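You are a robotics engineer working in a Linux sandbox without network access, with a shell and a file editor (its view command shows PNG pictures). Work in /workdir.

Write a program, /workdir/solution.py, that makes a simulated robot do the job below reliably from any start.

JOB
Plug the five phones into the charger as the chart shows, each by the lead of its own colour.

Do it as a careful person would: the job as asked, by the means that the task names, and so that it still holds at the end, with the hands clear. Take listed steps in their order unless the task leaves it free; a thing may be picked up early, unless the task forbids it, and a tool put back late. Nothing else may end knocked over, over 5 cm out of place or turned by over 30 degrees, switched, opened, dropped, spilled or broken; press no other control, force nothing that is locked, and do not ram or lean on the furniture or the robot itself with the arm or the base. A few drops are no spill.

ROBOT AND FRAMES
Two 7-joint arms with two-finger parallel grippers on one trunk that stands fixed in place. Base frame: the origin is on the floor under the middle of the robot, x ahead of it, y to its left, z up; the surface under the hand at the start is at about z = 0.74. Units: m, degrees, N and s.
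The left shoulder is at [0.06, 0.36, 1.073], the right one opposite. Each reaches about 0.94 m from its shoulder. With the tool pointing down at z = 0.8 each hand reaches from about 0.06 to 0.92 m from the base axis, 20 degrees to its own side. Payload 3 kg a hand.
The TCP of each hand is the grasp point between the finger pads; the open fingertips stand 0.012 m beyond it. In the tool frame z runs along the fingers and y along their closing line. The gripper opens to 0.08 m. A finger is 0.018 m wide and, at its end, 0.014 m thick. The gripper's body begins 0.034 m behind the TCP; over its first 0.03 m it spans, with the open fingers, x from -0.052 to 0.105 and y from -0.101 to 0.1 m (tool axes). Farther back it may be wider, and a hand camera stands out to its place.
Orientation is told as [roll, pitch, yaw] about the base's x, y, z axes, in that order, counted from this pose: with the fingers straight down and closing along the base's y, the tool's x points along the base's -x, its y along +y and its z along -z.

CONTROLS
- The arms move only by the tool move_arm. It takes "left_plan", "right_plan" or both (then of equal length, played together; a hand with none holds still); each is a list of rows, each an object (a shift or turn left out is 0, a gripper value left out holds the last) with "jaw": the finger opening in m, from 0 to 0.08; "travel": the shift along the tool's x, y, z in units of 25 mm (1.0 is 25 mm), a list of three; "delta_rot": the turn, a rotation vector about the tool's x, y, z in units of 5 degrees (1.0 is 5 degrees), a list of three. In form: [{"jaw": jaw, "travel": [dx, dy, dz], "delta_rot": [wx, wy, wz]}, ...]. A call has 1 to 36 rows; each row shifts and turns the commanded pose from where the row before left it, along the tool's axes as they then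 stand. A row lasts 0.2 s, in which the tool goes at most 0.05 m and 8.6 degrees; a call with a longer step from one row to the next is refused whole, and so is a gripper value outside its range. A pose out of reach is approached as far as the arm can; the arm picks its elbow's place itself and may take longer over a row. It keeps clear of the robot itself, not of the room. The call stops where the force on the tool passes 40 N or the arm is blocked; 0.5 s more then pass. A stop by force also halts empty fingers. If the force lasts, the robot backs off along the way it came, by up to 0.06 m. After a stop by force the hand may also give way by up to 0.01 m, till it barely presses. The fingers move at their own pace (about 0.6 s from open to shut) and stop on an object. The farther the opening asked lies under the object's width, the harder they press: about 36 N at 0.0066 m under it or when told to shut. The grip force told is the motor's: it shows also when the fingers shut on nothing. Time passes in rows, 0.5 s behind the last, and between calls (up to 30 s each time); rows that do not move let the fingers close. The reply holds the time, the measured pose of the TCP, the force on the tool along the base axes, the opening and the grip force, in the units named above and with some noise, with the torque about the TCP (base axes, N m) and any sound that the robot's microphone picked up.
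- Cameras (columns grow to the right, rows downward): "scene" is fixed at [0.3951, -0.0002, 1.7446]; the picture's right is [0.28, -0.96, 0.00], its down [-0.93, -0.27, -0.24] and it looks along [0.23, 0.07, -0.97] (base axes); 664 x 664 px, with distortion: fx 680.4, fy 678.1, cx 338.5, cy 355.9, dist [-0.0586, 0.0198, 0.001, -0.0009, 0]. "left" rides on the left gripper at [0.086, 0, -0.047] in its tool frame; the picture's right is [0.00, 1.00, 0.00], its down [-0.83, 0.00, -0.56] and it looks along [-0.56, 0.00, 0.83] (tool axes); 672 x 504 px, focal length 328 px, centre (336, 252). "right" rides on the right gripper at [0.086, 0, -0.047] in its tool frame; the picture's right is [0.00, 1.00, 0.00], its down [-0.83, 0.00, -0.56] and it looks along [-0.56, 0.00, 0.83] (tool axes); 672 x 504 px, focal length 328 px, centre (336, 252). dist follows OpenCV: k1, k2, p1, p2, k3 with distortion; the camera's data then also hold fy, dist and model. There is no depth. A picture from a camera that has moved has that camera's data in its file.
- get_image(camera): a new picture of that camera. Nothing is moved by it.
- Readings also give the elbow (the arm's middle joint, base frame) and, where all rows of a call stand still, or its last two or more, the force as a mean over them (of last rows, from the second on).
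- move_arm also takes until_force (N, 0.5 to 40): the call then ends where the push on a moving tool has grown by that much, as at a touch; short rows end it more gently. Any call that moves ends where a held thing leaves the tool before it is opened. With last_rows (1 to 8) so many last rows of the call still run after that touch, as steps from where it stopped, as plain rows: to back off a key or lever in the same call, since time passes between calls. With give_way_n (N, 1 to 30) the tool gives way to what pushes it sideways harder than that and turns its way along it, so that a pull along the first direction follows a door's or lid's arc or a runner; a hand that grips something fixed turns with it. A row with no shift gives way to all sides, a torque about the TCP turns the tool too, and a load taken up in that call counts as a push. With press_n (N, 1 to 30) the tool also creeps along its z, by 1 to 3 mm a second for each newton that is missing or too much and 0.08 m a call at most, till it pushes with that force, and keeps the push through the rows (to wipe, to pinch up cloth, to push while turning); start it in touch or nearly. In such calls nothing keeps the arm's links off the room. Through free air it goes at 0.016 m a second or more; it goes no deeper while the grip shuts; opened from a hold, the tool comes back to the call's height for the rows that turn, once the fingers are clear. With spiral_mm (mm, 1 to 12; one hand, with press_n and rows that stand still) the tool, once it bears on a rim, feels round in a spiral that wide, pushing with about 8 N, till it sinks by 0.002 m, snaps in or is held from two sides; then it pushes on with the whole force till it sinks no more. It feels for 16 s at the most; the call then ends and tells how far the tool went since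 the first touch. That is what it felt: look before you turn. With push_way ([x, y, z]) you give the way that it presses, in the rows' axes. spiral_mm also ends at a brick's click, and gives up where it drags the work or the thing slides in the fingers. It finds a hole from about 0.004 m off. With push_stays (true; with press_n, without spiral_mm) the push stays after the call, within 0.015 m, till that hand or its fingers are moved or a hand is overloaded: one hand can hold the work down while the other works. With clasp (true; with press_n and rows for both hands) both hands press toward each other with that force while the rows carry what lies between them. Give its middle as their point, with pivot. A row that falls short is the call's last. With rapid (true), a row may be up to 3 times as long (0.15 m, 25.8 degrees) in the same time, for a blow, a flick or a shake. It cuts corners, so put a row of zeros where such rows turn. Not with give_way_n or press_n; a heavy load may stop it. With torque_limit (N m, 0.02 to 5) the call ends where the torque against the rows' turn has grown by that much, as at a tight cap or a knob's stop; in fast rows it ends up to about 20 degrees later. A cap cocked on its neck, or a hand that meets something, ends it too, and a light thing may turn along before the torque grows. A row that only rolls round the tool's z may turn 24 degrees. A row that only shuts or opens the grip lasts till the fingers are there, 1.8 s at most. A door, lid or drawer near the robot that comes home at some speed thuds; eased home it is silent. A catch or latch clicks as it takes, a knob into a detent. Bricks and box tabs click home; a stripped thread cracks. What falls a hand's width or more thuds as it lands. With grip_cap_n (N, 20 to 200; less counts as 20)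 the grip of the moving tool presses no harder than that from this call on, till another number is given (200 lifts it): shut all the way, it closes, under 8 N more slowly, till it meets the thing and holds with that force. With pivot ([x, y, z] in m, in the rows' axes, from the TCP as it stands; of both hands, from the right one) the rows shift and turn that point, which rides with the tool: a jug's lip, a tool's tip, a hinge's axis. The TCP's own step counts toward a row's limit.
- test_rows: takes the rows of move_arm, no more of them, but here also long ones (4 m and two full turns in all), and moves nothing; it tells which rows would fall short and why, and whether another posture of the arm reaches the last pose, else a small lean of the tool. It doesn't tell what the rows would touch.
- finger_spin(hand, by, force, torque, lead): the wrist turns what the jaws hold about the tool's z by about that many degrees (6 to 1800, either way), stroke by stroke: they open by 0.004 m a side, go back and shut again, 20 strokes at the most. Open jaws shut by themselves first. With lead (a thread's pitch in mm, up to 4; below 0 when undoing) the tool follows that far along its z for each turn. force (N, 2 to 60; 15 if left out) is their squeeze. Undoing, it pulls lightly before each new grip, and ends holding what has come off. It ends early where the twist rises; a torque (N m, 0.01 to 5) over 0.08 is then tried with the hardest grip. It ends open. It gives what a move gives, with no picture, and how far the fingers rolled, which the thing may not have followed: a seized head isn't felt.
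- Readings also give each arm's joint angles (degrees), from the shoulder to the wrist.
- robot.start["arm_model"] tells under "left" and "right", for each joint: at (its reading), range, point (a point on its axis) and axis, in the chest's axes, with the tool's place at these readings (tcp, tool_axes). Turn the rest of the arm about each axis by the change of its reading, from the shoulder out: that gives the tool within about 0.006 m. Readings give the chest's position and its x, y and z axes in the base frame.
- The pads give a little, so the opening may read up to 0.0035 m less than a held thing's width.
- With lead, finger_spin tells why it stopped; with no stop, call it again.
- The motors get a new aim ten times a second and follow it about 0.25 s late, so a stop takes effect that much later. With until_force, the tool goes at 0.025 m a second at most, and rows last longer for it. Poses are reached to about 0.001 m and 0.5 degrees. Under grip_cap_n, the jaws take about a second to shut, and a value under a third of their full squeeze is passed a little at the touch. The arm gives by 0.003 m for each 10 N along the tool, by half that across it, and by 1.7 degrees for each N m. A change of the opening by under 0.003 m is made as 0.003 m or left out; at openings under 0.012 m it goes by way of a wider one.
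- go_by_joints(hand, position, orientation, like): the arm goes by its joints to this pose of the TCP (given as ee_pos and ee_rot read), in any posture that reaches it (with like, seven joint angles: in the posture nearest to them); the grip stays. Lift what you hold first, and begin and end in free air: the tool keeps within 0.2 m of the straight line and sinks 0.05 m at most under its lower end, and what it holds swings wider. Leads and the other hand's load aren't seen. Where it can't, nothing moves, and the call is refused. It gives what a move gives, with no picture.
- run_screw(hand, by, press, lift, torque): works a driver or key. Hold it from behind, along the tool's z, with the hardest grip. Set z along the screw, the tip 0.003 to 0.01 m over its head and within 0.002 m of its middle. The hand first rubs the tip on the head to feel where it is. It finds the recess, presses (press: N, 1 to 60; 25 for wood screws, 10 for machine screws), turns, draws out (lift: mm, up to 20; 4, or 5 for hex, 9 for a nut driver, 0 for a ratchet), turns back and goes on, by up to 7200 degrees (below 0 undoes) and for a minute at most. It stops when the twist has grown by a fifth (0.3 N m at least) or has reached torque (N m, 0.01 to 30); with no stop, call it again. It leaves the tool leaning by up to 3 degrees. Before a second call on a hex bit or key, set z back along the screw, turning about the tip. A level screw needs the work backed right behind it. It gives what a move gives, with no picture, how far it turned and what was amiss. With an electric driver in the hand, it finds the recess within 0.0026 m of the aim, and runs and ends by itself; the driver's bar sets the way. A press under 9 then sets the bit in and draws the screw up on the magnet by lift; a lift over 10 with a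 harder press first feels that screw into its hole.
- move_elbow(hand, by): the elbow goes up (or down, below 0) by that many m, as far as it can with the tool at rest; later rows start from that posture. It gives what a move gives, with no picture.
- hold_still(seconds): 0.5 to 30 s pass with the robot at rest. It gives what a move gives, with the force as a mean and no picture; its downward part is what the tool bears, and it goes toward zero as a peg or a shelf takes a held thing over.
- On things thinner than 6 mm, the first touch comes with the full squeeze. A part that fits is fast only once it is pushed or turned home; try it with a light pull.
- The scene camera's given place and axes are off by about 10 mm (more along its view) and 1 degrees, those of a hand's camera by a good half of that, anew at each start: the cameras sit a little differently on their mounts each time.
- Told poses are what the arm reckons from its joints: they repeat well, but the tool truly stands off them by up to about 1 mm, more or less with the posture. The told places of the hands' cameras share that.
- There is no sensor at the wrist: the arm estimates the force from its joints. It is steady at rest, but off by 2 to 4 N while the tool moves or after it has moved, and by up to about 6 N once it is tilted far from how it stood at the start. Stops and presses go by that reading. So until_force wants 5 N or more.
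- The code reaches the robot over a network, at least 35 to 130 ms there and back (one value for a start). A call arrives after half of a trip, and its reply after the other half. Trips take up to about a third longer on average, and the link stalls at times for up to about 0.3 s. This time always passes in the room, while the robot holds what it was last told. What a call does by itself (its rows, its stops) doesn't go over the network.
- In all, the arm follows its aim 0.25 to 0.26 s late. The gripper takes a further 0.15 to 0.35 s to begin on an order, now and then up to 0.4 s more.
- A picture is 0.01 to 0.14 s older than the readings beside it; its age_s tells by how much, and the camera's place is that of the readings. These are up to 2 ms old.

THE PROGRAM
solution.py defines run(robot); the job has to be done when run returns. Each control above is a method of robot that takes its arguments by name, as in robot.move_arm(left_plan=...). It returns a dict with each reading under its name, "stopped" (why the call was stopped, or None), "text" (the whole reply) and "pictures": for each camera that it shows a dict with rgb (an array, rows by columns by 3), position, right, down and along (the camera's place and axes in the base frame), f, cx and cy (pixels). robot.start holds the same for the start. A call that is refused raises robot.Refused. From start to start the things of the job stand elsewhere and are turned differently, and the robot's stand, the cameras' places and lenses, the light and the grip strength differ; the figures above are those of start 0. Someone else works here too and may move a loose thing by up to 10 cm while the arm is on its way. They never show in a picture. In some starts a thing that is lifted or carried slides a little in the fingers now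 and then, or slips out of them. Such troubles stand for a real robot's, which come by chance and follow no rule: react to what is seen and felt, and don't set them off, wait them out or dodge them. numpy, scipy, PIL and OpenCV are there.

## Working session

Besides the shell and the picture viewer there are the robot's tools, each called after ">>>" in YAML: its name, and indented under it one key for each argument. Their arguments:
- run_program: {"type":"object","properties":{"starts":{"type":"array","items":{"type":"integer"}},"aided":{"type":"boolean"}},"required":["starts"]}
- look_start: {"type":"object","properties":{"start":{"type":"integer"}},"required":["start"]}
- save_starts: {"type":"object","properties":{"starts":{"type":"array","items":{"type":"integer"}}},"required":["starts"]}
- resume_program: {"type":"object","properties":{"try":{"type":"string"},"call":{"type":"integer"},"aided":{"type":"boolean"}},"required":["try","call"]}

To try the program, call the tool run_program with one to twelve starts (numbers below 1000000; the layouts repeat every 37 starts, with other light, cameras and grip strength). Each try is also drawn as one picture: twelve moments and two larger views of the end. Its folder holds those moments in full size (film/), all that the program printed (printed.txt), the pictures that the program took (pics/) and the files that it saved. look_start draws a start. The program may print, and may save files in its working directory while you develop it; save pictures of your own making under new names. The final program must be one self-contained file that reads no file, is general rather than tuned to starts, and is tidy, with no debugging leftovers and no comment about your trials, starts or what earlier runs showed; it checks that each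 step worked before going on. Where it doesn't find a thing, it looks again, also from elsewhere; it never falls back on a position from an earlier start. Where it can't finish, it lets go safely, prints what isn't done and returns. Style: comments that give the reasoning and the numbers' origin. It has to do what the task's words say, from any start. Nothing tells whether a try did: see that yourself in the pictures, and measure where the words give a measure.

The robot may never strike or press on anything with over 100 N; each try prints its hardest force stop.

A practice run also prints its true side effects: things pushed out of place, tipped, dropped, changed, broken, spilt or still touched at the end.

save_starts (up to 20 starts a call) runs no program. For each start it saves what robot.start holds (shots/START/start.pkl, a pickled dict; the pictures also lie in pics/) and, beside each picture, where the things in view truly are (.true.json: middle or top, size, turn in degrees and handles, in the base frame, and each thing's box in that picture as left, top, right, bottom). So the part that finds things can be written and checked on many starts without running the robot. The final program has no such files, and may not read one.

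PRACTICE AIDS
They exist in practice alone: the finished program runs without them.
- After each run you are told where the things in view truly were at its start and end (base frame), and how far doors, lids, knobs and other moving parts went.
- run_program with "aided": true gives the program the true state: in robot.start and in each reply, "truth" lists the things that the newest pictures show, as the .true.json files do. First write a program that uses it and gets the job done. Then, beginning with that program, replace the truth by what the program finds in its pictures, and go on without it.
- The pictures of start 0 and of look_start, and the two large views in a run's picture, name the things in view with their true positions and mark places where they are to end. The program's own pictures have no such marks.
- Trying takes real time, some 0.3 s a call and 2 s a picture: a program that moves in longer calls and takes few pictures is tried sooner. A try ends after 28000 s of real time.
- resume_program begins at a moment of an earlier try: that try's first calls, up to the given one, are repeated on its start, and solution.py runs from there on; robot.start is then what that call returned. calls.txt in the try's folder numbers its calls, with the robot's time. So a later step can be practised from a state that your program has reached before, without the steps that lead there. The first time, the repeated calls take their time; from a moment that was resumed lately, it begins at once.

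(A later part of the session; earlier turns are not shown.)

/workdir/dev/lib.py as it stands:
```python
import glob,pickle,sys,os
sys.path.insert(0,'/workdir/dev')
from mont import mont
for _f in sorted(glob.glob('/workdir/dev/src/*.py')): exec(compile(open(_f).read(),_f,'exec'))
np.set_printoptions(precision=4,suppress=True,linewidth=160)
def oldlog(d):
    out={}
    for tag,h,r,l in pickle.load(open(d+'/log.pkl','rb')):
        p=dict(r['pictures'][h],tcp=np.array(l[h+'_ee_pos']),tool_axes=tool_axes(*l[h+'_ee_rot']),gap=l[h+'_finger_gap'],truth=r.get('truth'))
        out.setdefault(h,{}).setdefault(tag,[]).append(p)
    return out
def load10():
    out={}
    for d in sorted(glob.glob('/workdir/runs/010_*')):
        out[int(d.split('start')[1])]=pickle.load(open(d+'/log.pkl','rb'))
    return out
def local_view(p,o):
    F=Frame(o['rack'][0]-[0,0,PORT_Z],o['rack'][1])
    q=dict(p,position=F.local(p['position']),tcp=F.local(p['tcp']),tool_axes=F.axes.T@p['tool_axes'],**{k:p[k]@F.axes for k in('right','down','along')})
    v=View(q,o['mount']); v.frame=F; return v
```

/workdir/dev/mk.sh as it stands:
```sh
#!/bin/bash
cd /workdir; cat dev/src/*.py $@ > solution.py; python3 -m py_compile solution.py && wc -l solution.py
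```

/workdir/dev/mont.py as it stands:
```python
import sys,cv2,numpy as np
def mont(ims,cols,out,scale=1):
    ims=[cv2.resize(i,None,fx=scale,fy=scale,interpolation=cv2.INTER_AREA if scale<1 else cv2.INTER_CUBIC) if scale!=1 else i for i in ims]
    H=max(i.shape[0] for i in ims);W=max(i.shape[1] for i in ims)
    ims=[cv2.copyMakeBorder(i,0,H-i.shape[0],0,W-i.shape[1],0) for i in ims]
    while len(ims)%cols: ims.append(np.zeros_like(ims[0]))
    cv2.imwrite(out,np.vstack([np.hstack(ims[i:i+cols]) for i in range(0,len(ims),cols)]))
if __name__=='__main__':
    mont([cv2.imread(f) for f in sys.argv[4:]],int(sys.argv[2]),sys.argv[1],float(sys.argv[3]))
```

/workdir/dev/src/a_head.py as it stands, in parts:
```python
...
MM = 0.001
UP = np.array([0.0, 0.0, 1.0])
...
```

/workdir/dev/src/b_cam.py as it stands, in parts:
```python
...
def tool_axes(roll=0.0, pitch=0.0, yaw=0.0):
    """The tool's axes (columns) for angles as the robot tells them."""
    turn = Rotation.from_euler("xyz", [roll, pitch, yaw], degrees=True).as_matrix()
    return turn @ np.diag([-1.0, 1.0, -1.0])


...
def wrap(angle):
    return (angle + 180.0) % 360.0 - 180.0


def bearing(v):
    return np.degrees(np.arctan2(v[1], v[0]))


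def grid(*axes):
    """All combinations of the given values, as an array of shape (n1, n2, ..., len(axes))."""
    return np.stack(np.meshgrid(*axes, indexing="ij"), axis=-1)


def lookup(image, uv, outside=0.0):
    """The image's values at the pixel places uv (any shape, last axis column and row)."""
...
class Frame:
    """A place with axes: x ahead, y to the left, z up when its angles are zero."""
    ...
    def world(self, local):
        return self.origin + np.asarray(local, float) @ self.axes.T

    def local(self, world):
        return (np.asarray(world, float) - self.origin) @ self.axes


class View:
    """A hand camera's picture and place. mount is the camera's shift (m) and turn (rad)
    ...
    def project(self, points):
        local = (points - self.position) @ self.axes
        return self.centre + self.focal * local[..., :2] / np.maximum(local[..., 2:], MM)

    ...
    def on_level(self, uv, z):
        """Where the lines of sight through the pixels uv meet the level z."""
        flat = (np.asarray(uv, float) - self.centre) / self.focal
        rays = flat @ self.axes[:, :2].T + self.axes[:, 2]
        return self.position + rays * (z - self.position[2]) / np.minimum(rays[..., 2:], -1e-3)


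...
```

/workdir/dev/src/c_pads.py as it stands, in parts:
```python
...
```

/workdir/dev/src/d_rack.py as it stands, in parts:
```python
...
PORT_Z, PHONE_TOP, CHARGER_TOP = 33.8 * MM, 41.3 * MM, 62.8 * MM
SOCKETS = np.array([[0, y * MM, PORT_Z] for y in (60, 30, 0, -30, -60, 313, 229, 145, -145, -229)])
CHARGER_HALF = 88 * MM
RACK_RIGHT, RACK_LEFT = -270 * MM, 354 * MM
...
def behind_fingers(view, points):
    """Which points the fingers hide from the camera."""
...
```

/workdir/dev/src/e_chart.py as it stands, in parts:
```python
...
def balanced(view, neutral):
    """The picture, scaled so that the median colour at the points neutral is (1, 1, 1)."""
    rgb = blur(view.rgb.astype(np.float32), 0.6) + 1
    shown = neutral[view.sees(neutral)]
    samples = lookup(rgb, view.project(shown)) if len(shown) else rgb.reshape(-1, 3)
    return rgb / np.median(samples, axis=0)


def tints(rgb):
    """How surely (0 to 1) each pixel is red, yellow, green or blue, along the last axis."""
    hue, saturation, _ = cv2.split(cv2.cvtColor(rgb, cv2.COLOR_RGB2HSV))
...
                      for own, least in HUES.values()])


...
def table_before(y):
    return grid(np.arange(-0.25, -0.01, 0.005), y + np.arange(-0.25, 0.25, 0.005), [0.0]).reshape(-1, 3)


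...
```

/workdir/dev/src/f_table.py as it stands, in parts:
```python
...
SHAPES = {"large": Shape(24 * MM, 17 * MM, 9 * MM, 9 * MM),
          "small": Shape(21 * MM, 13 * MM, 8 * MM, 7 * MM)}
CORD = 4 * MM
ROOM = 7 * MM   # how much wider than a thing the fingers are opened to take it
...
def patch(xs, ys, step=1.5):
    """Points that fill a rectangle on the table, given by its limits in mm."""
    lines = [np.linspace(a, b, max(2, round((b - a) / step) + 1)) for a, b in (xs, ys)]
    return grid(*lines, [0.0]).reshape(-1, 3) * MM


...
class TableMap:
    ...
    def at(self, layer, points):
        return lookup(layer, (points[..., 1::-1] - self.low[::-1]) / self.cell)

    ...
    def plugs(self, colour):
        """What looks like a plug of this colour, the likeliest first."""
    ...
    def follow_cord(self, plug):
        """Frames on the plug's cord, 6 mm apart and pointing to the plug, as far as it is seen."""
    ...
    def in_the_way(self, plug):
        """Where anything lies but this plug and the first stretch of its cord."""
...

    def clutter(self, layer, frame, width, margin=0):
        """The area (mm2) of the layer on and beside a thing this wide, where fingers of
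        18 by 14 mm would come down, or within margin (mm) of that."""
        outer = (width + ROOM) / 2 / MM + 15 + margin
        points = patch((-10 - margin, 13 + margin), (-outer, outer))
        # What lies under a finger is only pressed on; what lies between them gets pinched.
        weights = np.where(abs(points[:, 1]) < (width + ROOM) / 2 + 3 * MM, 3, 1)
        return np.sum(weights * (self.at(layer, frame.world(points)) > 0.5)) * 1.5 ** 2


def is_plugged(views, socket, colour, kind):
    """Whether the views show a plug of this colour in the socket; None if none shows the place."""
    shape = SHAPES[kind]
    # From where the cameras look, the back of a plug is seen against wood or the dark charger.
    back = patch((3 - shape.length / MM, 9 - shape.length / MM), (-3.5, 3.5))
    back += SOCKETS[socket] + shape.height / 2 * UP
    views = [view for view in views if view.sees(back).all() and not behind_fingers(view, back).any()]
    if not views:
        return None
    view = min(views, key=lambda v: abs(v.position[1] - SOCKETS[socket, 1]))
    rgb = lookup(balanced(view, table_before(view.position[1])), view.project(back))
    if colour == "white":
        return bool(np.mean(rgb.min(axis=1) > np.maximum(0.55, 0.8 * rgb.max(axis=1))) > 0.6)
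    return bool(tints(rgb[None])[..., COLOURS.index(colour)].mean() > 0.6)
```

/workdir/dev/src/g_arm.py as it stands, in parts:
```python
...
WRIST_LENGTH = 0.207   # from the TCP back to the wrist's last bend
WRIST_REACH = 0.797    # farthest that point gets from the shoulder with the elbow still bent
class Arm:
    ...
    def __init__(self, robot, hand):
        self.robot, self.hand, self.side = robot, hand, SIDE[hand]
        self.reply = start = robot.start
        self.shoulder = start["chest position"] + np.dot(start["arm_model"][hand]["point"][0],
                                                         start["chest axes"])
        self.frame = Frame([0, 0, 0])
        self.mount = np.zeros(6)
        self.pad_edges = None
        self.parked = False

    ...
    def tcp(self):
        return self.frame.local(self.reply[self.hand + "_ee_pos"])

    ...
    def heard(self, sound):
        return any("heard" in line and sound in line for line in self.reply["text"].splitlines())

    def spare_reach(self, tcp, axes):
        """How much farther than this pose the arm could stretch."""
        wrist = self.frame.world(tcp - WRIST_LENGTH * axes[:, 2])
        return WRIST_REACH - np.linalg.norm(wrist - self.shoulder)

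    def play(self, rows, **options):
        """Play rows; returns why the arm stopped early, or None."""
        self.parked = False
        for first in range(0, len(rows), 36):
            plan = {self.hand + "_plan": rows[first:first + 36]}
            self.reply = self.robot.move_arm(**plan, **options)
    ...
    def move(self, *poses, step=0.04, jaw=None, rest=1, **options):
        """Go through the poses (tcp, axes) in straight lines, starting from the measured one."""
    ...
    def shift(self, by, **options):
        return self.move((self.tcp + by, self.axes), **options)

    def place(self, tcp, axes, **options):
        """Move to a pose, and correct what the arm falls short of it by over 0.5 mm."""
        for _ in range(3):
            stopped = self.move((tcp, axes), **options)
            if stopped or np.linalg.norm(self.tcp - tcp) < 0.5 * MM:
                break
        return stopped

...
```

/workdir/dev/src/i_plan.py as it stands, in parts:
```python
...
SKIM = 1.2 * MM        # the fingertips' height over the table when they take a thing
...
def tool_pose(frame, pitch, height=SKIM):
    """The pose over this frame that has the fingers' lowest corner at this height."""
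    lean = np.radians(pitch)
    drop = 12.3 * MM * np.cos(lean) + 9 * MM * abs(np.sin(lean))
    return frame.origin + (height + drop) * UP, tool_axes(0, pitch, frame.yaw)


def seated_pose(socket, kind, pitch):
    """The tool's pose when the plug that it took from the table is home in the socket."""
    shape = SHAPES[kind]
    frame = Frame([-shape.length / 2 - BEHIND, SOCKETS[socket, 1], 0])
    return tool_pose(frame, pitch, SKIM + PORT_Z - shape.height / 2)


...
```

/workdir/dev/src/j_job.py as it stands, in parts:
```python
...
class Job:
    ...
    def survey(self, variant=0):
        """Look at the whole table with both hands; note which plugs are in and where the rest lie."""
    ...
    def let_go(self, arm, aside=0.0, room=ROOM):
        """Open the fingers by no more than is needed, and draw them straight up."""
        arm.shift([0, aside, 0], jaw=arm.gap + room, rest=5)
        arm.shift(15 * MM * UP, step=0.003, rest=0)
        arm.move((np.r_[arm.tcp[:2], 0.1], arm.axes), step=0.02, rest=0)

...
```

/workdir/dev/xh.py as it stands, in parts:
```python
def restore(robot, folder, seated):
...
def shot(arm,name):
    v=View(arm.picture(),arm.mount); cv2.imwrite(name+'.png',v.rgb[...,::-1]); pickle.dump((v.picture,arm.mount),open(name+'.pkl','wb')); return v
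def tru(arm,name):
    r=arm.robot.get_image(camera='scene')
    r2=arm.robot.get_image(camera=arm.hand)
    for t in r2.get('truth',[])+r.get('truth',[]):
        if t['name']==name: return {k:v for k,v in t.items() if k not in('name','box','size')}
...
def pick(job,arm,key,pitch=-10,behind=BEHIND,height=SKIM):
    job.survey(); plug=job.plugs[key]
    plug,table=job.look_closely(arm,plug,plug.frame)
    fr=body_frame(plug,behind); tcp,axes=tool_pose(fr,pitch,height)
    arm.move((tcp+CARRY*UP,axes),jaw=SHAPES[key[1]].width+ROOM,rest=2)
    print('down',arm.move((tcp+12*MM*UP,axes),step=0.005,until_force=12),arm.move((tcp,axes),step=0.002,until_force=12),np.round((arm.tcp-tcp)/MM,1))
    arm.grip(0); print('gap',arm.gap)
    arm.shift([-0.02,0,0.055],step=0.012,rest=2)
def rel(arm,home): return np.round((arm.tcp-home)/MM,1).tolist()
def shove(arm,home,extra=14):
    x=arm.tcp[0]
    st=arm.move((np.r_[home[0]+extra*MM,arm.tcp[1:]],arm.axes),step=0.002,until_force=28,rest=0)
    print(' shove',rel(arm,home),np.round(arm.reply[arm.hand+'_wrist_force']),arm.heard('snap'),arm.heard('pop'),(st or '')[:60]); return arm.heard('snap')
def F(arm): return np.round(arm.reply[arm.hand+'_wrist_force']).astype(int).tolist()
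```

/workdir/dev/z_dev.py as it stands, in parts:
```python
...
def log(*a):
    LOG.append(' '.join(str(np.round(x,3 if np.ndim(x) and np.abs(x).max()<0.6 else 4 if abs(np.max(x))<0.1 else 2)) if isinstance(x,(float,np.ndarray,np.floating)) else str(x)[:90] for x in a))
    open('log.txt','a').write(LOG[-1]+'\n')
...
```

```bash
cd /workdir && cat > dev/x5.py <<'E'

def run(robot):
    job=restore(robot,'013_start7',[0,5,6,7,8,9]); L,R=job.arms
    def home_for(port,pitch,behind,height):
        return tool_pose(Frame([-0.012-behind,SOCKETS[port,1],0]),pitch,height+PORT_Z-4.5*MM)
    for pitch,behind,h in ((-25,8*MM,1.2*MM),(-10,5*MM,4.5*MM),(-25,7*MM,4*MM)):
        pick(job,R,('white','large'),pitch,behind,h); back=R.tcp,R.axes
        home,axes=home_for(1,pitch,behind,h)
        R.move((np.r_[home[0]-0.025,home[1]-3*MM,R.tcp[2]],axes),step=0.02); R.place(home+[-0.025,-3*MM,0],axes,step=0.005)
        R.move((home+[-0.012,-3*MM,0],axes),step=0.003); R.move((home+[-0.012,-0.7*MM,0],axes),step=0.001,rest=2)
        print(pitch,h,rel(R,home)); shove(R,home); print(tru(R,'white large plug'))
        R.move((home+[-0.025,0,0],axes),step=0.002); print(R.heard('pop'),tru(R,'white large plug'))
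        R.shift([0,0,0.025]); R.move(back,step=0.02); R.shift([0.02,0,-0.054],step=0.005); job.let_go(R)
    pick(job,R,('white','large'))
    home,axes=seated_pose(2,'large',-10)
    R.move((np.r_[home[0]-0.025,home[1],R.tcp[2]],axes),step=0.02); R.place(home+[-0.015,0,0],axes,step=0.005)
    shove(R,home); job.let_go(R); job.seated.add(2)
    pick(job,R,('yellow','large'),-10,8*MM)
    home,axes=home_for(1,-10,8*MM,SKIM)
    def pose(cx,cy,yaw):
        f=Frame([0,0,0],yaw); c=f.world([10.3*MM,22.3*MM,0])
        return np.array([cx*MM-c[0],SOCKETS[1,1]+cy*MM-c[1],home[2]]),tool_axes(0,-10,yaw)
    p,a=pose(-30,19,-8)
    R.move((np.r_[p[:2],R.tcp[2]],a),step=0.02); R.place(p,a,step=0.005); print('p0',rel(R,home),F(R))
    print(R.move(pose(-20.5,19,-8),step=0.002,until_force=10,rest=2),rel(R,home),F(R))
    for cy in (23,24,25,26):
        R.move(pose(-20.5,cy,-8),step=0.001,rest=2); print('side',cy,rel(R,home),F(R),R.heard('pop'))
        st=R.move(pose(-20.5,cy,0),step=0.001,rest=3); print('turn',rel(R,home),F(R),R.reply['right_ee_rot'],R.reply['right_ft_torque'],R.heard('pop'))
        st=R.move(pose(-17,cy,0),step=0.001,until_force=12,rest=2); print('ahead',rel(R,home),F(R),R.heard('pop'),bool(st),tru(R,'red large plug'),tru(R,'white large plug'))
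        if not st: break
    R.move((np.r_[R.tcp[0],home[1:]],axes),step=0.001,rest=2); print('centre',rel(R,home),F(R),R.reply['right_ee_rot'])
    ok=shove(R,home); shot(R,'in')
    R.shift([0,0,0],jaw=R.gap+3*MM,rest=5); print('open',R.gap,R.heard('pop'),F(R))
    R.shift(15*MM*UP,step=0.003,rest=0); print(R.heard('pop')); R.shift([0,0,0.05]); job.seated.add(1)
    job.survey()
E
dev/mk.sh dev/z_dev.py dev/xh.py dev/x5.py
```

```text
1262 solution.py
```

>>> resume_program:
  try: "013_start7"
  call: 188
  aided: true

```text
start 7: the program ran to its end; ended at 559 s after 141 calls; force stops 0; side effects: none; picture: runs/018_start7/film.png
truly, at the start (base frame, m): red charging lead middle [0.549, 0.193, 0.742]; red small plug middle [0.683, 0.174, 0.744], turned -112.0 degrees; red large plug middle [0.66, 0.115, 0.744], turned -112.0 degrees; yellow charging lead middle [0.484, 0.044, 0.742]; yellow small plug middle [0.62, 0.041, 0.744], turned -105.0 degrees; yellow large plug middle [0.604, -0.021, 0.744], turned -105.0 degrees; green charging lead middle [0.533, -0.203, 0.743]; green small plug middle [0.629, -0.102, 0.744], turned -58.0 degrees; green large plug middle [0.656, -0.159, 0.744], turned -58.0 degrees; blue charging lead middle [0.545, -0.28, 0.743]; blue small plug middle [0.678, -0.27, 0.744], turned -77.0 degrees; blue large plug middle [0.662, -0.208, 0.744], turned -70.0 degrees; white charging lead middle [0.542, -0.41, 0.742]; white small plug middle [0.673, -0.373, 0.744], turned -61.0 degrees; white large plug middle [0.642, -0.317, 0.744], turned -61.0 degrees; boxed battery middle [0.649, 0.36, 0.748], turned -90.0 degrees
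truly, at the end (base frame, m): red charging lead middle [0.608, 0.034, 0.758]; red small plug middle [0.726, 0.157, 0.774], turned -90.0 degrees; red large plug middle [0.725, -0.094, 0.774], turned -100.0 degrees; yellow charging lead middle [0.602, 0.003, 0.754]; yellow small plug middle [0.726, 0.073, 0.774], turned -90.0 degrees; yellow large plug middle [0.716, -0.119, 0.746], turned -123.0 degrees; green charging lead middle [0.58, -0.095, 0.749]; green small plug middle [0.726, -0.011, 0.774], turned -90.0 degrees; green large plug middle [0.678, -0.168, 0.744], turned -73.0 degrees; blue charging lead middle [0.571, -0.252, 0.749]; blue small plug middle [0.725, -0.301, 0.774], turned -91.0 degrees; blue large plug middle [0.665, -0.198, 0.745], turned -110.0 degrees; white charging lead middle [0.605, -0.274, 0.757]; white small plug middle [0.726, -0.385, 0.774], turned -90.0 degrees; white large plug middle [0.725, -0.158, 0.774], turned -82.0 degrees; boxed battery middle [0.649, 0.36, 0.748], turned -90.0 degrees
truly, parts that move: brown box right side turns from 90 (shut) to 0 (open) degrees: 0 at the start, 0 to 0 on the way, 0 at the end; brown box right front ear turns from 90 (shut) to 0 (open) degrees: -0 at the start, -0 to -0 on the way, -0 at the end
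down None None [-0.2 -0.2 -0.2]
gap 0.016
-25 0.0012 [-12.0, -0.8, -0.3]
 shove [-0.4, -0.4, -0.3] [-3.  2. -2.] True False stopped in row 12 (right hand): the force on the tool change
{'centre': [0.726, -0.126, 0.774], 'yaw': -90.0, 'tilt': 90, 'foot_top_z': [0.769, 0.779]}
True {'centre': [0.703, -0.126, 0.775], 'yaw': -90.0, 'tilt': 91, 'foot_top_z': [0.77, 0.78]}
down None None [-0.3 -0.1 -0.5]
gap 0.0158
-10 0.0045000000000000005 [-12.2, -1.6, 0.0]
 shove [-0.4, 0.0, -0.4] [-6.  2. -0.] True False stopped in row 13 (right hand): the force on the tool change
{'centre': [0.727, -0.126, 0.774], 'yaw': -90.0, 'tilt': 89, 'foot_top_z': [0.769, 0.779]}
True {'centre': [0.702, -0.127, 0.775], 'yaw': -90.0, 'tilt': 90, 'foot_top_z': [0.771, 0.78]}
down None None [-0.3  0.3  0.2]
gap 0.0158
-25 0.004 [-12.4, -0.6, 0.6]
 shove [0.0, 0.0, -0.1] [-1.  3.  2.] True False stopped in row 12 (right hand): the force on the tool change
{'centre': [0.726, -0.126, 0.774], 'yaw': -90.0, 'tilt': 91, 'foot_top_z': [0.769, 0.779]}
True {'centre': [0.703, -0.126, 0.774], 'yaw': -90.0, 'tilt': 90, 'foot_top_z': [0.77, 0.779]}
down None None [ 0.7 -0.1  0. ]
gap 0.016
 shove [0.6, 0.2, -0.1] [-3.  2. -0.] True False stopped in row 14 (right hand): the force on the tool change
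down None None [ 0.4 -0.6  2. ]
gap 0.0158
p0 [-23.2, -1.4, -0.4] [1, 0, 2]
None [-13.7, -1.6, 0.2] [0, 2, 1]
side 23 [-13.9, 2.0, 0.2] [-2, 0, 3] False
turn [-11.7, 1.1, 0.5] [-5, 1, 2] [-0.3, -9.8, -0.2] [-0.3, -0.25, -0.05] False
ahead [-8.7, 0.9, -0.3] [-7, 0, 2] False False {'centre': [0.726, -0.095, 0.774], 'yaw': -93.0, 'tilt': 90, 'foot_top_z': [0.769, 0.779]} {'centre': [0.726, -0.156, 0.774], 'yaw': -90.0, 'tilt': 90, 'foot_top_z': [0.769, 0.779]}
centre [-8.7, 0.9, -0.3] [-4, 2, 2] [0.0, -10.1, 0.0]
 shove [-8.2, 1.0, -0.7] [-5. -0.  4.] False False stopped in row 6 (right hand): the force on the tool changed
open 0.0188 False [1, 2, 2]
False
```

```bash
cd /workdir && cat >> dev/lib.py <<'E'
import json
def run_views(d):
    """all program pictures of a run as Views (tcp/tool axes derived from the camera), with their times"""
    st=pickle.load(open(d+'/state.pkl','rb'))
    times=[float(l.split()[1]) for l in open(d+'/calls.txt') if 'get_image' in l]
    fs=sorted(glob.glob(d+'/pics/*.png'),key=lambda n:int(n.split('/')[-1].split('_')[0]))[3:]
    def mk(f):
        h='left' if 'left' in f else 'right'; F=Frame(*st['frames'][h]); j=json.load(open(f[:-3]+'json'))
        ref=[p for p in st['last']][0]; C=np.column_stack([ref[k] for k in('right','down','along')]); T=C.T@ref['tool_axes']; off=(ref['tcp']-ref['position'])@C
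        p=dict(j,rgb=cv2.imread(f)[...,::-1].copy(),position=F.local(j['position']),gap=0.08,**{k:np.array(j[k])@F.axes for k in('right','down','along')})
        C=np.column_stack([p[k] for k in('right','down','along')]); p['tool_axes']=C@T; p['tcp']=p['position']+C@off
        return View(p,st['mounts'][h])
    return [(t,f,(lambda f=f:mk(f))) for t,f in zip(times,fs)],st
def survey_views(d,k):
    vs,st=run_views(d); t=[int(l.split()[-1]) for l in open(d+'/log.txt') if l.startswith('== survey')][k]
    i=min(range(len(vs)),key=lambda i:abs(vs[i][0]-t-0.5)+(0 if 'left' in vs[i][1] else 99))
    j=i+1 if i+1<len(vs) and 'right' in vs[i+1][1] and vs[i+1][0]-vs[i][0]<min(6,vs[i][0]-vs[i-1][0]) else i-1
    return [vs[i][2](),vs[j][2]()]
E
cat > dev/t12.py <<'E'
from lib import *
ims=[]
for d,ks in (('013_start5',(16,18,19)),('013_start10',(25,26,27))):
    d='/workdir/runs/'+d
    for k in ks:
        views=survey_views(d,k); socket=7; shape=SHAPES['small']
        back = patch((3 - shape.length / MM, 9 - shape.length / MM), (-3.5, 3.5))+SOCKETS[socket] + shape.height / 2 * UP
        v=min(views, key=lambda v: abs(v.position[1] - SOCKETS[socket, 1])); uv=v.project(back); c=uv.mean(0).astype(int)
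        rgb = lookup(balanced(v, table_before(v.position[1])), uv)
        print(k,v.position,rgb.mean(0),tints(rgb[None])[0].mean(0))
        im=cv2.resize(v.rgb[c[1]-30:c[1]+30,c[0]-30:c[0]+30,::-1],None,fx=4,fy=4,interpolation=cv2.INTER_CUBIC)
        for p in uv: cv2.circle(im,tuple(((p-c+30.5)*4).astype(int).tolist()),1,(255,0,255))
        ims.append(im)
mont(ims,6,'/tmp/m.png')
E
cd dev && python3 t12.py; sed -n 1,40p src/e_chart.py
```

```text
16 [-0.2077  0.2041  0.2785] [0.3161 0.6712 0.3695] [0. 0. 1. 0.]
18 [-0.2675  0.304   0.3008] [0.2646 0.327  0.262 ] [0.   0.   0.34 0.  ]
19 [-0.1966  0.1336  0.2186] [0.3563 0.765  0.4124] [0. 0. 1. 0.]
25 [-0.2139  0.2004  0.2796] [0.3423 0.681  0.3889] [0. 0. 1. 0.]
26 [-0.2734  0.3003  0.2994] [0.2673 0.2593 0.2489] [0. 0. 0. 0.]
27 [-0.2028  0.1296  0.2172] [0.3794 0.7867 0.4346] [0. 0. 1. 0.]

# ---------------------------------------------------------------- colours and the chart

# Hue, and the least saturation that counts: about half that of the lead, and for yellow
# more than beige furniture has. Both hold once the table's grey is made neutral.
HUES = {"red": (1, 0.34), "yellow": (47, 0.48), "green": (128, 0.22), "blue": (221, 0.32)}


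def balanced(view, neutral):
    """The picture, scaled so that the median colour at the points neutral is (1, 1, 1)."""
    rgb = blur(view.rgb.astype(np.float32), 0.6) + 1
    shown = neutral[view.sees(neutral)]
    samples = lookup(rgb, view.project(shown)) if len(shown) else rgb.reshape(-1, 3)
    return rgb / np.median(samples, axis=0)


def tints(rgb):
    """How surely (0 to 1) each pixel is red, yellow, green or blue, along the last axis."""
    hue, saturation, _ = cv2.split(cv2.cvtColor(rgb, cv2.COLOR_RGB2HSV))
    return np.dstack([np.clip((saturation - least) / 0.12 + 0.5, 0, 1) * (abs(wrap(hue - own)) < 26)
                      for own, least in HUES.values()])


def name_colours(shares):
    """Give five things the five colours, from each one's share of the four tints.

    White is the one with no tint. None if any of them is in doubt."""
    shares = np.column_stack([shares, 0.25 - np.max(shares, axis=1)])
    things, colours = linear_sum_assignment(-shares)
    if shares[things, colours].min() < 0.12:
        return None
    return [COLOURS[c] for c in colours]


def table_before(y):
    return grid(np.arange(-0.25, -0.01, 0.005), y + np.arange(-0.25, 0.25, 0.005), [0.0]).reshape(-1, 3)


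def read_phones(views):
    """The colours of the phones from left to right, from the rims beside their screens."""
```

View /tmp/m.png

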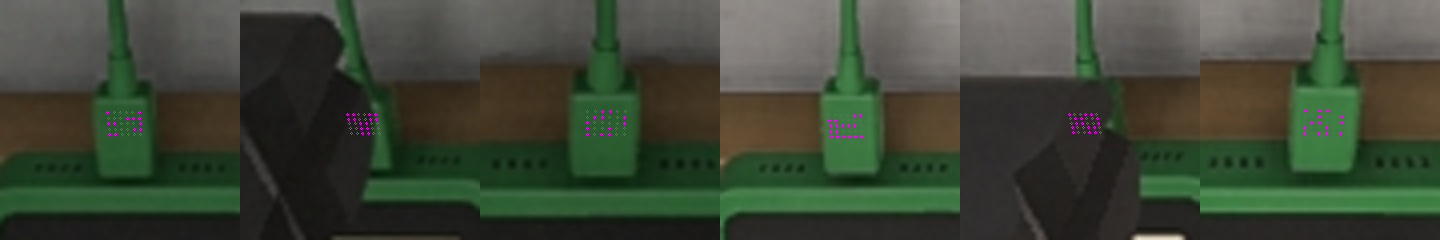

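```bash
cd /workdir && sed -n 1,200p dev/src/c_pads.py | tail -22; cat > dev/t12.py <<'E'
from lib import *
v=survey_views('/workdir/runs/013_start10',26)[0]
uv=grid(np.arange(0,672.),np.arange(250,504.)).transpose(1,0,2)
P=v.on_level(uv,0.0); m=behind_fingers(v,P)
im=v.rgb[250:,:,::-1].copy(); cs,_=cv2.findContours(m.astype(np.uint8),cv2.RETR_LIST,cv2.CHAIN_APPROX_NONE); cv2.drawContours(im,cs,-1,(255,0,255),1)
mont([im],1,'/tmp/m.png',1.5)
E
cd dev && python3 t12.py
```

```text
        return None
    mount = np.r_[shifts[score > score.max() - 0.01].mean(axis=0), np.zeros(3)]
    edges = []
    offsets = np.arange(-8, 8.1, 0.5)
    for picture in pictures:
        view = View(picture, mount)
        points, outward = pad_edges(picture["gap"])
        uv = view.project(points)
        along = unit(view.project(points + MM * np.cross(outward, [1, 0, 0])) - uv)
        normal = along[:, ::-1] * [1, -1]
        normal *= np.sign(np.sum(normal * (view.project(points + MM * outward) - uv), 1))[:, None]
        profile = lookup(blur(view.grey(), 0.8), uv[:, None] + offsets[:, None] * normal[:, None])
        found = offsets[0] + 0.5 * summit(np.gradient(profile, axis=1))
        edges.append((picture, points, uv + found[:, None] * normal, normal))
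    return mount, edges


def pad_errors(edges, mount):
    """How far (px) the edges seen lie from where this mount puts them."""
    return np.concatenate([np.sum((View(picture, mount).project(points) - uv) * normal, axis=1)
                           for picture, points, uv, normal in edges])
```

View /tmp/m.png

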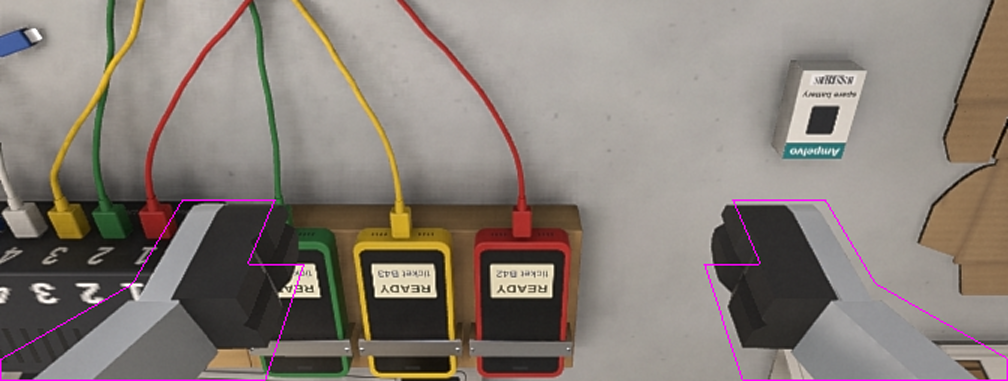

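```bash
cd /workdir && grep -n "def behind_fingers" -A22 dev/src/*.py | cut -d- -f3- | cut -c1-150
```

```text
dev/src/d_rack.py:72:def behind_fingers(view, points):
    """Which points the fingers hide from the camera."""
    tcp, axes, gap = (view.picture[key] for key in ("tcp", "tool_axes", "gap"))
    eye, ends = (view.position - tcp) @ axes, (points - tcp) @ axes
    hidden = np.zeros(points.shape[:-1], bool)
    for x in (PAD_SIDE, -PAD_SIDE):
        share = (x - eye[0]) / np.minimum(ends[..., 0] - eye[0], -1e-6)
        _, y, z = np.moveaxis(eye + share[..., None] * (ends - eye), -1, 0)
        # A finger is 14 mm thick at its end and thickens outward behind the pad.
        outer = gap / 2 + 15 * MM + 1.2 * np.maximum(-z - 4 * MM, 0)
        hidden |= (share < 1) & (z < PAD_END + MM) & (abs(y) > gap / 2 - MM) & (abs(y) < outer)
    return hidden


def fit_rack(pictures, edges, mount, rack):
    """Fit the camera's mount and the rack's place to the sockets and the pads together.

    Returns mount, rack and the number of sightings that agree with them."""
    def unpack(p):
        return p[:6], Frame(p[6:9], p[9])

    def errors(p, seen):
        mount, rack = unpack(p)
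```

```bash
cd /workdir && cp -r dev/src dev/src_v2 && python3 - <<'E'
import re
p='dev/src/d_rack.py'; s=open(p).read()
s=s.replace("    for x in (PAD_SIDE, -PAD_SIDE):\n        share","    for x in np.linspace(-PAD_SIDE, PAD_SIDE, 5):\n        share")
s=s.replace("(abs(y) > gap / 2 - MM) & (abs(y) < outer)","(abs(y) > gap / 2 - 3 * MM) & (abs(y) < outer)")
open(p,'w').write(s)

p='dev/src/f_table.py'; s=open(p).read()
i=s.index("    def clutter(self, layer"); j=s.index("def is_plugged")
s=s[:i]+'''    def area(self, layer, frame, along, across):
        """The area (mm2) that the layer covers of a rectangle in this frame, given by
        its limits along and its half width, in mm."""
        covered = self.at(layer, frame.world(patch(along, (-across, across)))) > 0.5
        return covered.mean() * (along[1] - along[0]) * 2 * across


'''+s[j:]
open(p,'w').write(s)

p='dev/src/g_arm.py'; s=open(p).read()
s=s.replace('''        """How much farther than this pose the arm could stretch."""
        wrist = self.frame.world(tcp - WRIST_LENGTH * axes[:, 2])
        return WRIST_REACH - np.linalg.norm(wrist - self.shoulder)
''','''        """How much farther than this pose the arm could stretch."""
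        wrist = self.frame.world(tcp - WRIST_LENGTH * axes[:, 2])
        return WRIST_REACH - np.linalg.norm(wrist - self.shoulder)

    def can_turn(self, place, yaw):
        """Whether the last joint, which makes up for the arm's own bearing, allows this yaw."""
        joint = bearing(self.frame.world(place) - self.shoulder) - self.frame.yaw - yaw
        return self.last_joint[0] + 15 < joint < self.last_joint[1] - 15
''')
s=s.replace('''        self.frame = Frame([0, 0, 0])
''','''        self.last_joint = start["arm_model"][hand]["range"][-1]
        self.frame = Frame([0, 0, 0])
''')
open(p,'w').write(s)
E
cat > dev/src/i_plan.py <<'E'

# ---------------------------------------------------------------- planning a grasp

# Leaning the fingers ahead draws the hand back from the rack and adds reach; beyond
# 25 degrees the camera would come within 15 mm of the table.
PITCHES = (-10, 0, -18, -25)
BEHIND = 3 * MM        # the fingers behind the body's middle: they stay 4 mm from the rack
SKIM = 1.2 * MM        # the fingertips' height over the table when they take a plug,
HIGH = 4.4 * MM        # when they have to stay above a cord that lies beside it,
LOW = 0.4 * MM         # when they take a cord,
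CARRY = 52 * MM        # when they carry a plug: over seated plugs and their cords,
DRAG = 12 * MM         # and when they draw one by its cord: just over the other plugs
NOISE = 8              # mm2 of a map that need not be a thing
# The lowest edges of the hand in tool axes: body, block before it, camera, fingers.
HAND = MM * np.vstack([grid(*edges).reshape(-1, 3) for edges in (
    ([-22, 0, 22], np.linspace(-101, 101, 41), [-35]),
    ([-53, -42, -31], [-18, 0, 18], [-41]),
    ([88], [-17, 0, 17], [-44]), ([106], [-17, 0, 17], [-62]),
    ([-10, 10], np.linspace(-27, 27, 10), [12]), ([-12, 12], [-37, 37], [-20]))])

# frame: on the table under the fingertips, with the tool's yaw. heading: of what is
# pinched, toward the tongue; width: its width. cost: 1 is about one more move.
Grasp = namedtuple("Grasp", "arm frame pitch height heading width cost")


def tool_pose(frame, pitch, height):
    """The pose that has the fingers' ends over this frame, their lowest edge at this height."""
    axes = tool_axes(0, pitch, frame.yaw)
    ends = frame.origin + (height + PAD_SIDE * abs(np.sin(np.radians(pitch)))) * UP
    return ends - PAD_END * axes[:, 2], axes


def clears_rack(tcp, axes, seated):
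    """Whether the hand keeps 2 mm from the rack and the seated plugs."""
    x, y, z = (tcp + HAND @ axes.T).T
    heights = [PHONE_TOP * ((x > -2 * MM) & (y > RACK_RIGHT - 3 * MM) & (y < RACK_LEFT + 3 * MM)),
               CHARGER_TOP * ((x > -3 * MM) & (abs(y) < CHARGER_HALF + 5 * MM))]
    # With the stiff start of its cord, a seated plug stands 35 mm out.
    heights += [(PORT_Z + 4.5 * MM) * ((x > -0.035) & (abs(y - SOCKETS[socket, 1]) < 0.011))
                for socket in seated]
    height = np.max(heights, axis=0)
    return not np.any((height > 0) & (z < height + 2 * MM))


def way_to_reach(arms, frame, seated, socket=None, pitches=PITCHES):
    """The best arm and pitch that get at this frame, and at the socket too if one is
    given; None if there is none."""
    ways = []
    for rank, pitch in enumerate(pitches):
        poses = [tool_pose(frame, pitch, SKIM)]
        if not clears_rack(*poses[0], seated):
            continue
        if socket is not None:
            poses.append(tool_pose(Frame([-0.01, SOCKETS[socket, 1], 0]), pitch, PORT_Z))
        for arm in arms:
            spare = min(arm.spare_reach(*pose) for pose in poses)
            if spare > 8 * MM and arm.can_turn(frame.origin, frame.yaw):
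                ways.append((0.012 * rank - min(spare, 0.04) - 0.01 * spare, arm, pitch))
    return min(ways, key=lambda way: way[0])[1:] if ways else None


def outline(plug):
    """Points that fill the plug, from its sleeve to the tip of its tongue."""
    length, width, _, tongue = np.array(SHAPES[plug.kind]) / MM
    return plug.frame.world(np.vstack([
        patch((-length / 2, length / 2), (-width / 2, width / 2), 3),
        patch((length / 2, length / 2 + tongue), (2 - width / 2, width / 2 - 2), 3),
        patch((-length / 2 - 8, -length / 2), (-2, 2), 3)]))


class Grasps:
    """The ways to take one plug, as a map shows them.

    others are the other loose plugs, and tried the places where a grasp was tried before."""

    def __init__(self, arms, table, plug, others, seated, tried):
        self.arms, self.table, self.plug, self.seated, self.tried = arms, table, plug, seated, tried
        self.layer = table.in_the_way(plug)
        self.bodies = np.vstack([np.zeros((0, 3))] + [outline(other) for other in others])

    def clutter(self, frame, width):
        """What lies on a thing of this width, beside it, and under the fingers (mm2), with
        fingers of 18 by 14 mm and a margin of 1.5 mm; None if they would land on a plug."""
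        inner = (width + ROOM) / 2 / MM + 1.5
        x, y, _ = frame.local(self.bodies).T / MM
        if np.any((abs(x) < 10.5) & (abs(y) < inner + 14)):
            return None
        areas = [self.table.area(self.layer, frame, (-11, 11), across)
                 for across in (width / 2 / MM - 1, inner, inner + 14)]
        return np.diff(areas, prepend=0)

    def repeats(self, frame):
        return sum(np.linalg.norm(frame.origin - place) < 4 * MM for place in self.tried)

    def on_body(self, socket=None):
        """The best grasp on the body, or None. With a socket, one from which the same
        arm can push the plug home."""
        width, heading = SHAPES[self.plug.kind].width, self.plug.frame.yaw
        # Behind the middle, only upright fingers still have enough of the body.
        holds = [(BEHIND, PITCHES, 0.0), (9 * MM, PITCHES[:2], 0.1)]
        # The closing fingers turn a plug by 10 degrees; that can keep the hand off the rack.
        turns = [(0, 0.0), (-10 * np.sign(heading), 0.15)]
        if socket is None:
            holds.append((-5 * MM, PITCHES, 0.2))
            turns.append((-180 * np.sign(heading), 0.3))
        grasps = []
        for (behind, pitches, worse), (turn, skew) in itertools.product(holds, turns):
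            frame = Frame(self.plug.frame.world([-behind, 0, 0]), heading + turn)
            clutter = self.clutter(frame, width)
            way = clutter is not None and way_to_reach(self.arms, frame, self.seated, socket, pitches)
            # A cord on the plug would be caught between plug and palm, and be carried along.
            if not way or socket is not None and clutter[0] > NOISE:
                continue
            over, beside, under = clutter
            cost = worse + skew + 1.5 * (over > NOISE) + beside / 200 + under / 600 + self.repeats(frame)
            grasps.append(Grasp(way[0], frame, way[1], HIGH if beside + under > NOISE else SKIM,
                                frame.yaw - 180 * round(turn / 180), width, cost))
        return min(grasps, key=lambda grasp: grasp.cost, default=None)

    def on_cord(self):
        """The best grasp on the cord, near the plug and well away from other cords, or None."""
        grasps = []
        for rank, along in enumerate(self.table.follow_cord(self.plug)):
            frame = Frame(along.origin, wrap(2 * along.yaw) / 2)
            clutter = self.clutter(frame, CORD + 2 * MM)
            if clutter is None or clutter[0] + clutter[1] > NOISE / 2:
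                continue
            way = way_to_reach(self.arms, frame, self.seated, pitches=sorted(PITCHES, key=abs))
            if way and self.table.at(self.table.seen, frame.origin) > 0.5:
                cost = 0.5 + 0.05 * rank + clutter[2] / 30 + self.repeats(frame)
                grasps.append(Grasp(way[0], frame, way[1], LOW, along.yaw, CORD, cost))
        return min(grasps, key=lambda grasp: grasp.cost, default=None)

    def to_move(self):
        """The best grasp that is good enough to bring the plug to a better place, or None."""
        return min(filter(None, (self.on_body(), self.on_cord())), key=lambda grasp: grasp.cost, default=None)


# ---------------------------------------------------------------- planning the order

def cover(places, socket, toward):
    """How likely (0 to 1) it is that the cord from this socket comes to lie over these places.

    A finished lead hangs in a parabola about 0.19 m deep, here toward the given socket;
    toward its own socket it runs straight back, as it does while its other end is loose."""
    share = np.linspace(0, 1, 30)
    span = SOCKETS[toward, 1] - SOCKETS[socket, 1]
    course = np.column_stack([-0.02 - 0.17 * share, SOCKETS[socket, 1] + span / 2 * (1 - np.sqrt(1 - share))])
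    distance = np.linalg.norm(np.asarray(places)[..., None, :2] - course, axis=-1).min(axis=-1)
    # A cord lies up to 25 mm off that line.
    return np.exp(-(distance / 0.03) ** 2)


def neighbours(socket, seated):
    """The seated plugs that a finger has to pass on the way to this socket."""
    return [other for other in seated if max(socket, other) < 5 and abs(other - socket) == 1]


class Order:
    """What each order of plugging costs: the loose plugs that cords would come to cover.

    places are those of the loose plugs, by their sockets; mates pairs the sockets of each lead."""

    def __init__(self, places, mates):
        self.places, self.mates = places, mates
        self.covers = {(socket, toward): {own: float(cover(place, socket, toward))
                                          for own, place in places.items() if own != mate}
                       for socket, mate in mates.items() for toward in (socket, mate)}
        self.rest = functools.cache(self.cheapest_rest)

    def risk(self, own, seated):
        """How likely the plug for this socket is to be covered while these are seated."""
        courses = ((socket, self.mates[socket] if socket < 5 or self.mates[socket] in seated else socket)
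                   for socket in seated)
        return max((self.covers[course].get(own, 0.0) for course in courses), default=0.0)

    def burials(self, socket, seated):
        """By how much plugging this socket raises the risk for each plug that stays loose."""
        return {own: max(self.risk(own, seated | {socket}) - self.risk(own, seated), 0.0)
                for own in self.places if own != socket and own not in seated}

    def cost(self, socket, seated):
        """The cost of the best order that goes on with this socket."""
        burials = self.burials(socket, seated)
        # On its way the cord sweeps over the plugs between, and may push them about.
        start, end = self.places.get(socket, SOCKETS[socket])[1], SOCKETS[socket, 1]
        swept = sum((self.places[own][1] - start) * (self.places[own][1] - end) < 0 for own in burials)
        # The fingers are 1 mm too thick to pass between two of the charger's plugs.
        wedged = len(neighbours(socket, seated)) == 2
        return sum(burials.values()) + 0.2 * swept + 6 * wedged + self.rest(frozenset(seated | {socket}))

    def cheapest_rest(self, seated):
        return min((self.cost(socket, seated) for socket in self.mates if socket not in seated), default=0.0)


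def free_spot(arms, table, plug, grasp, socket, mates, seated):
    """Where the fingers are to put down what they hold, so that the plug lies free, stays
    free and can be taken to its socket by one arm. None if they can reach no such place."""
    layer, mate = table.in_the_way(plug), mates[socket]
    # Nearer to the rack the hand has no room; farther off, the table ends.
    places = grid(np.arange(-0.23, -0.055, 0.01), np.arange(-0.28, 0.42, 0.01), [0.0]).reshape(-1, 3)
    shifts = plug.frame.local(places)
    distances = np.linalg.norm(shifts, axis=1)
    if grasp.width == CORD:
        # A cord can only pull; and a short pull cannot draw another lead tight.
        usable = (distances > 0.03) & (distances < 0.075) & (shifts[:, 0] < -0.6 * distances)
    else:
        usable = (distances > 0.02) & (distances < 0.25)
    if mate in seated:
        # The cord is 0.4 m long; up to 0.3 m from its other end it stays slack.
        usable &= np.linalg.norm(places - SOCKETS[mate], axis=1) < 0.30
    risks = np.max([cover(places, other, toward) for other in mates if other not in (socket, mate)
                    for toward in (other, mates[other]) if {other, mates[other]} - seated], axis=0, initial=0) \
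        if len(seated | {socket, mate}) < len(mates) else np.zeros(len(places))
    root = ([plug.frame] + list(table.follow_cord(plug))[:18])[-1].world([-0.02, 0, 0])
    spots = []
    for place, shift, distance, risk in zip(places[usable], shifts[usable], distances[usable], risks[usable]):
        # The cord is springy: the plug swings with the line from a point farther down it.
        swing = wrap(bearing(place - root) - bearing(plug.frame.origin - root))
        spot = Frame(place, wrap(plug.frame.yaw + np.clip(swing, -45, 45)))
        clutter = sum(table.area(layer, spot, (-15 - margin, 20 + margin), 15 + margin) for margin in (0, 8, 18))
        cost = clutter / 300 + 4 * distance + 1.5 * risk + max(abs(spot.yaw) - 30, 0) / 100
        if grasp.width == CORD:
            goal = Frame(Frame(grasp.frame.origin, grasp.heading).world(shift), grasp.frame.yaw)
        else:
            spot = Frame(place, np.clip(spot.yaw, -25, 25))
            turn = np.clip(spot.yaw - grasp.heading, -110, 110)
            goal = Frame(spot.world(plug.frame.local(grasp.frame.origin)), grasp.frame.yaw + turn)
        spots.append((cost, spot, goal))
    reachable = []
    for _, spot, goal in sorted(spots, key=lambda entry: entry[0]):
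        if goal.origin[0] > -0.30 and way_to_reach([grasp.arm], goal, seated, pitches=[grasp.pitch]):
            # It may spring 12 mm ahead and turn by 15 degrees when it is let go.
            if all(way_to_reach(arms, Frame(spot.origin + [0.012, 0, 0], spot.yaw + turn), seated, socket)
                   for turn in (-15, 15)):
                return goal
            reachable.append(goal)
    return reachable[0] if reachable else None
E
grep -n "PAD_SIDE\b\|PAD_END" dev/src/c_pads.py | head -3
```

```text
5:# width from the TCP, is PAD_THICK across, and runs from PAD_END back to PAD_ROOT.
6:PAD_SIDE, PAD_THICK, PAD_END, PAD_ROOT = 10.6 * MM, 8.05 * MM, 8.75 * MM, -5 * MM
13:        for z in np.linspace(PAD_ROOT, PAD_END - 1.5 * MM, 10):
```

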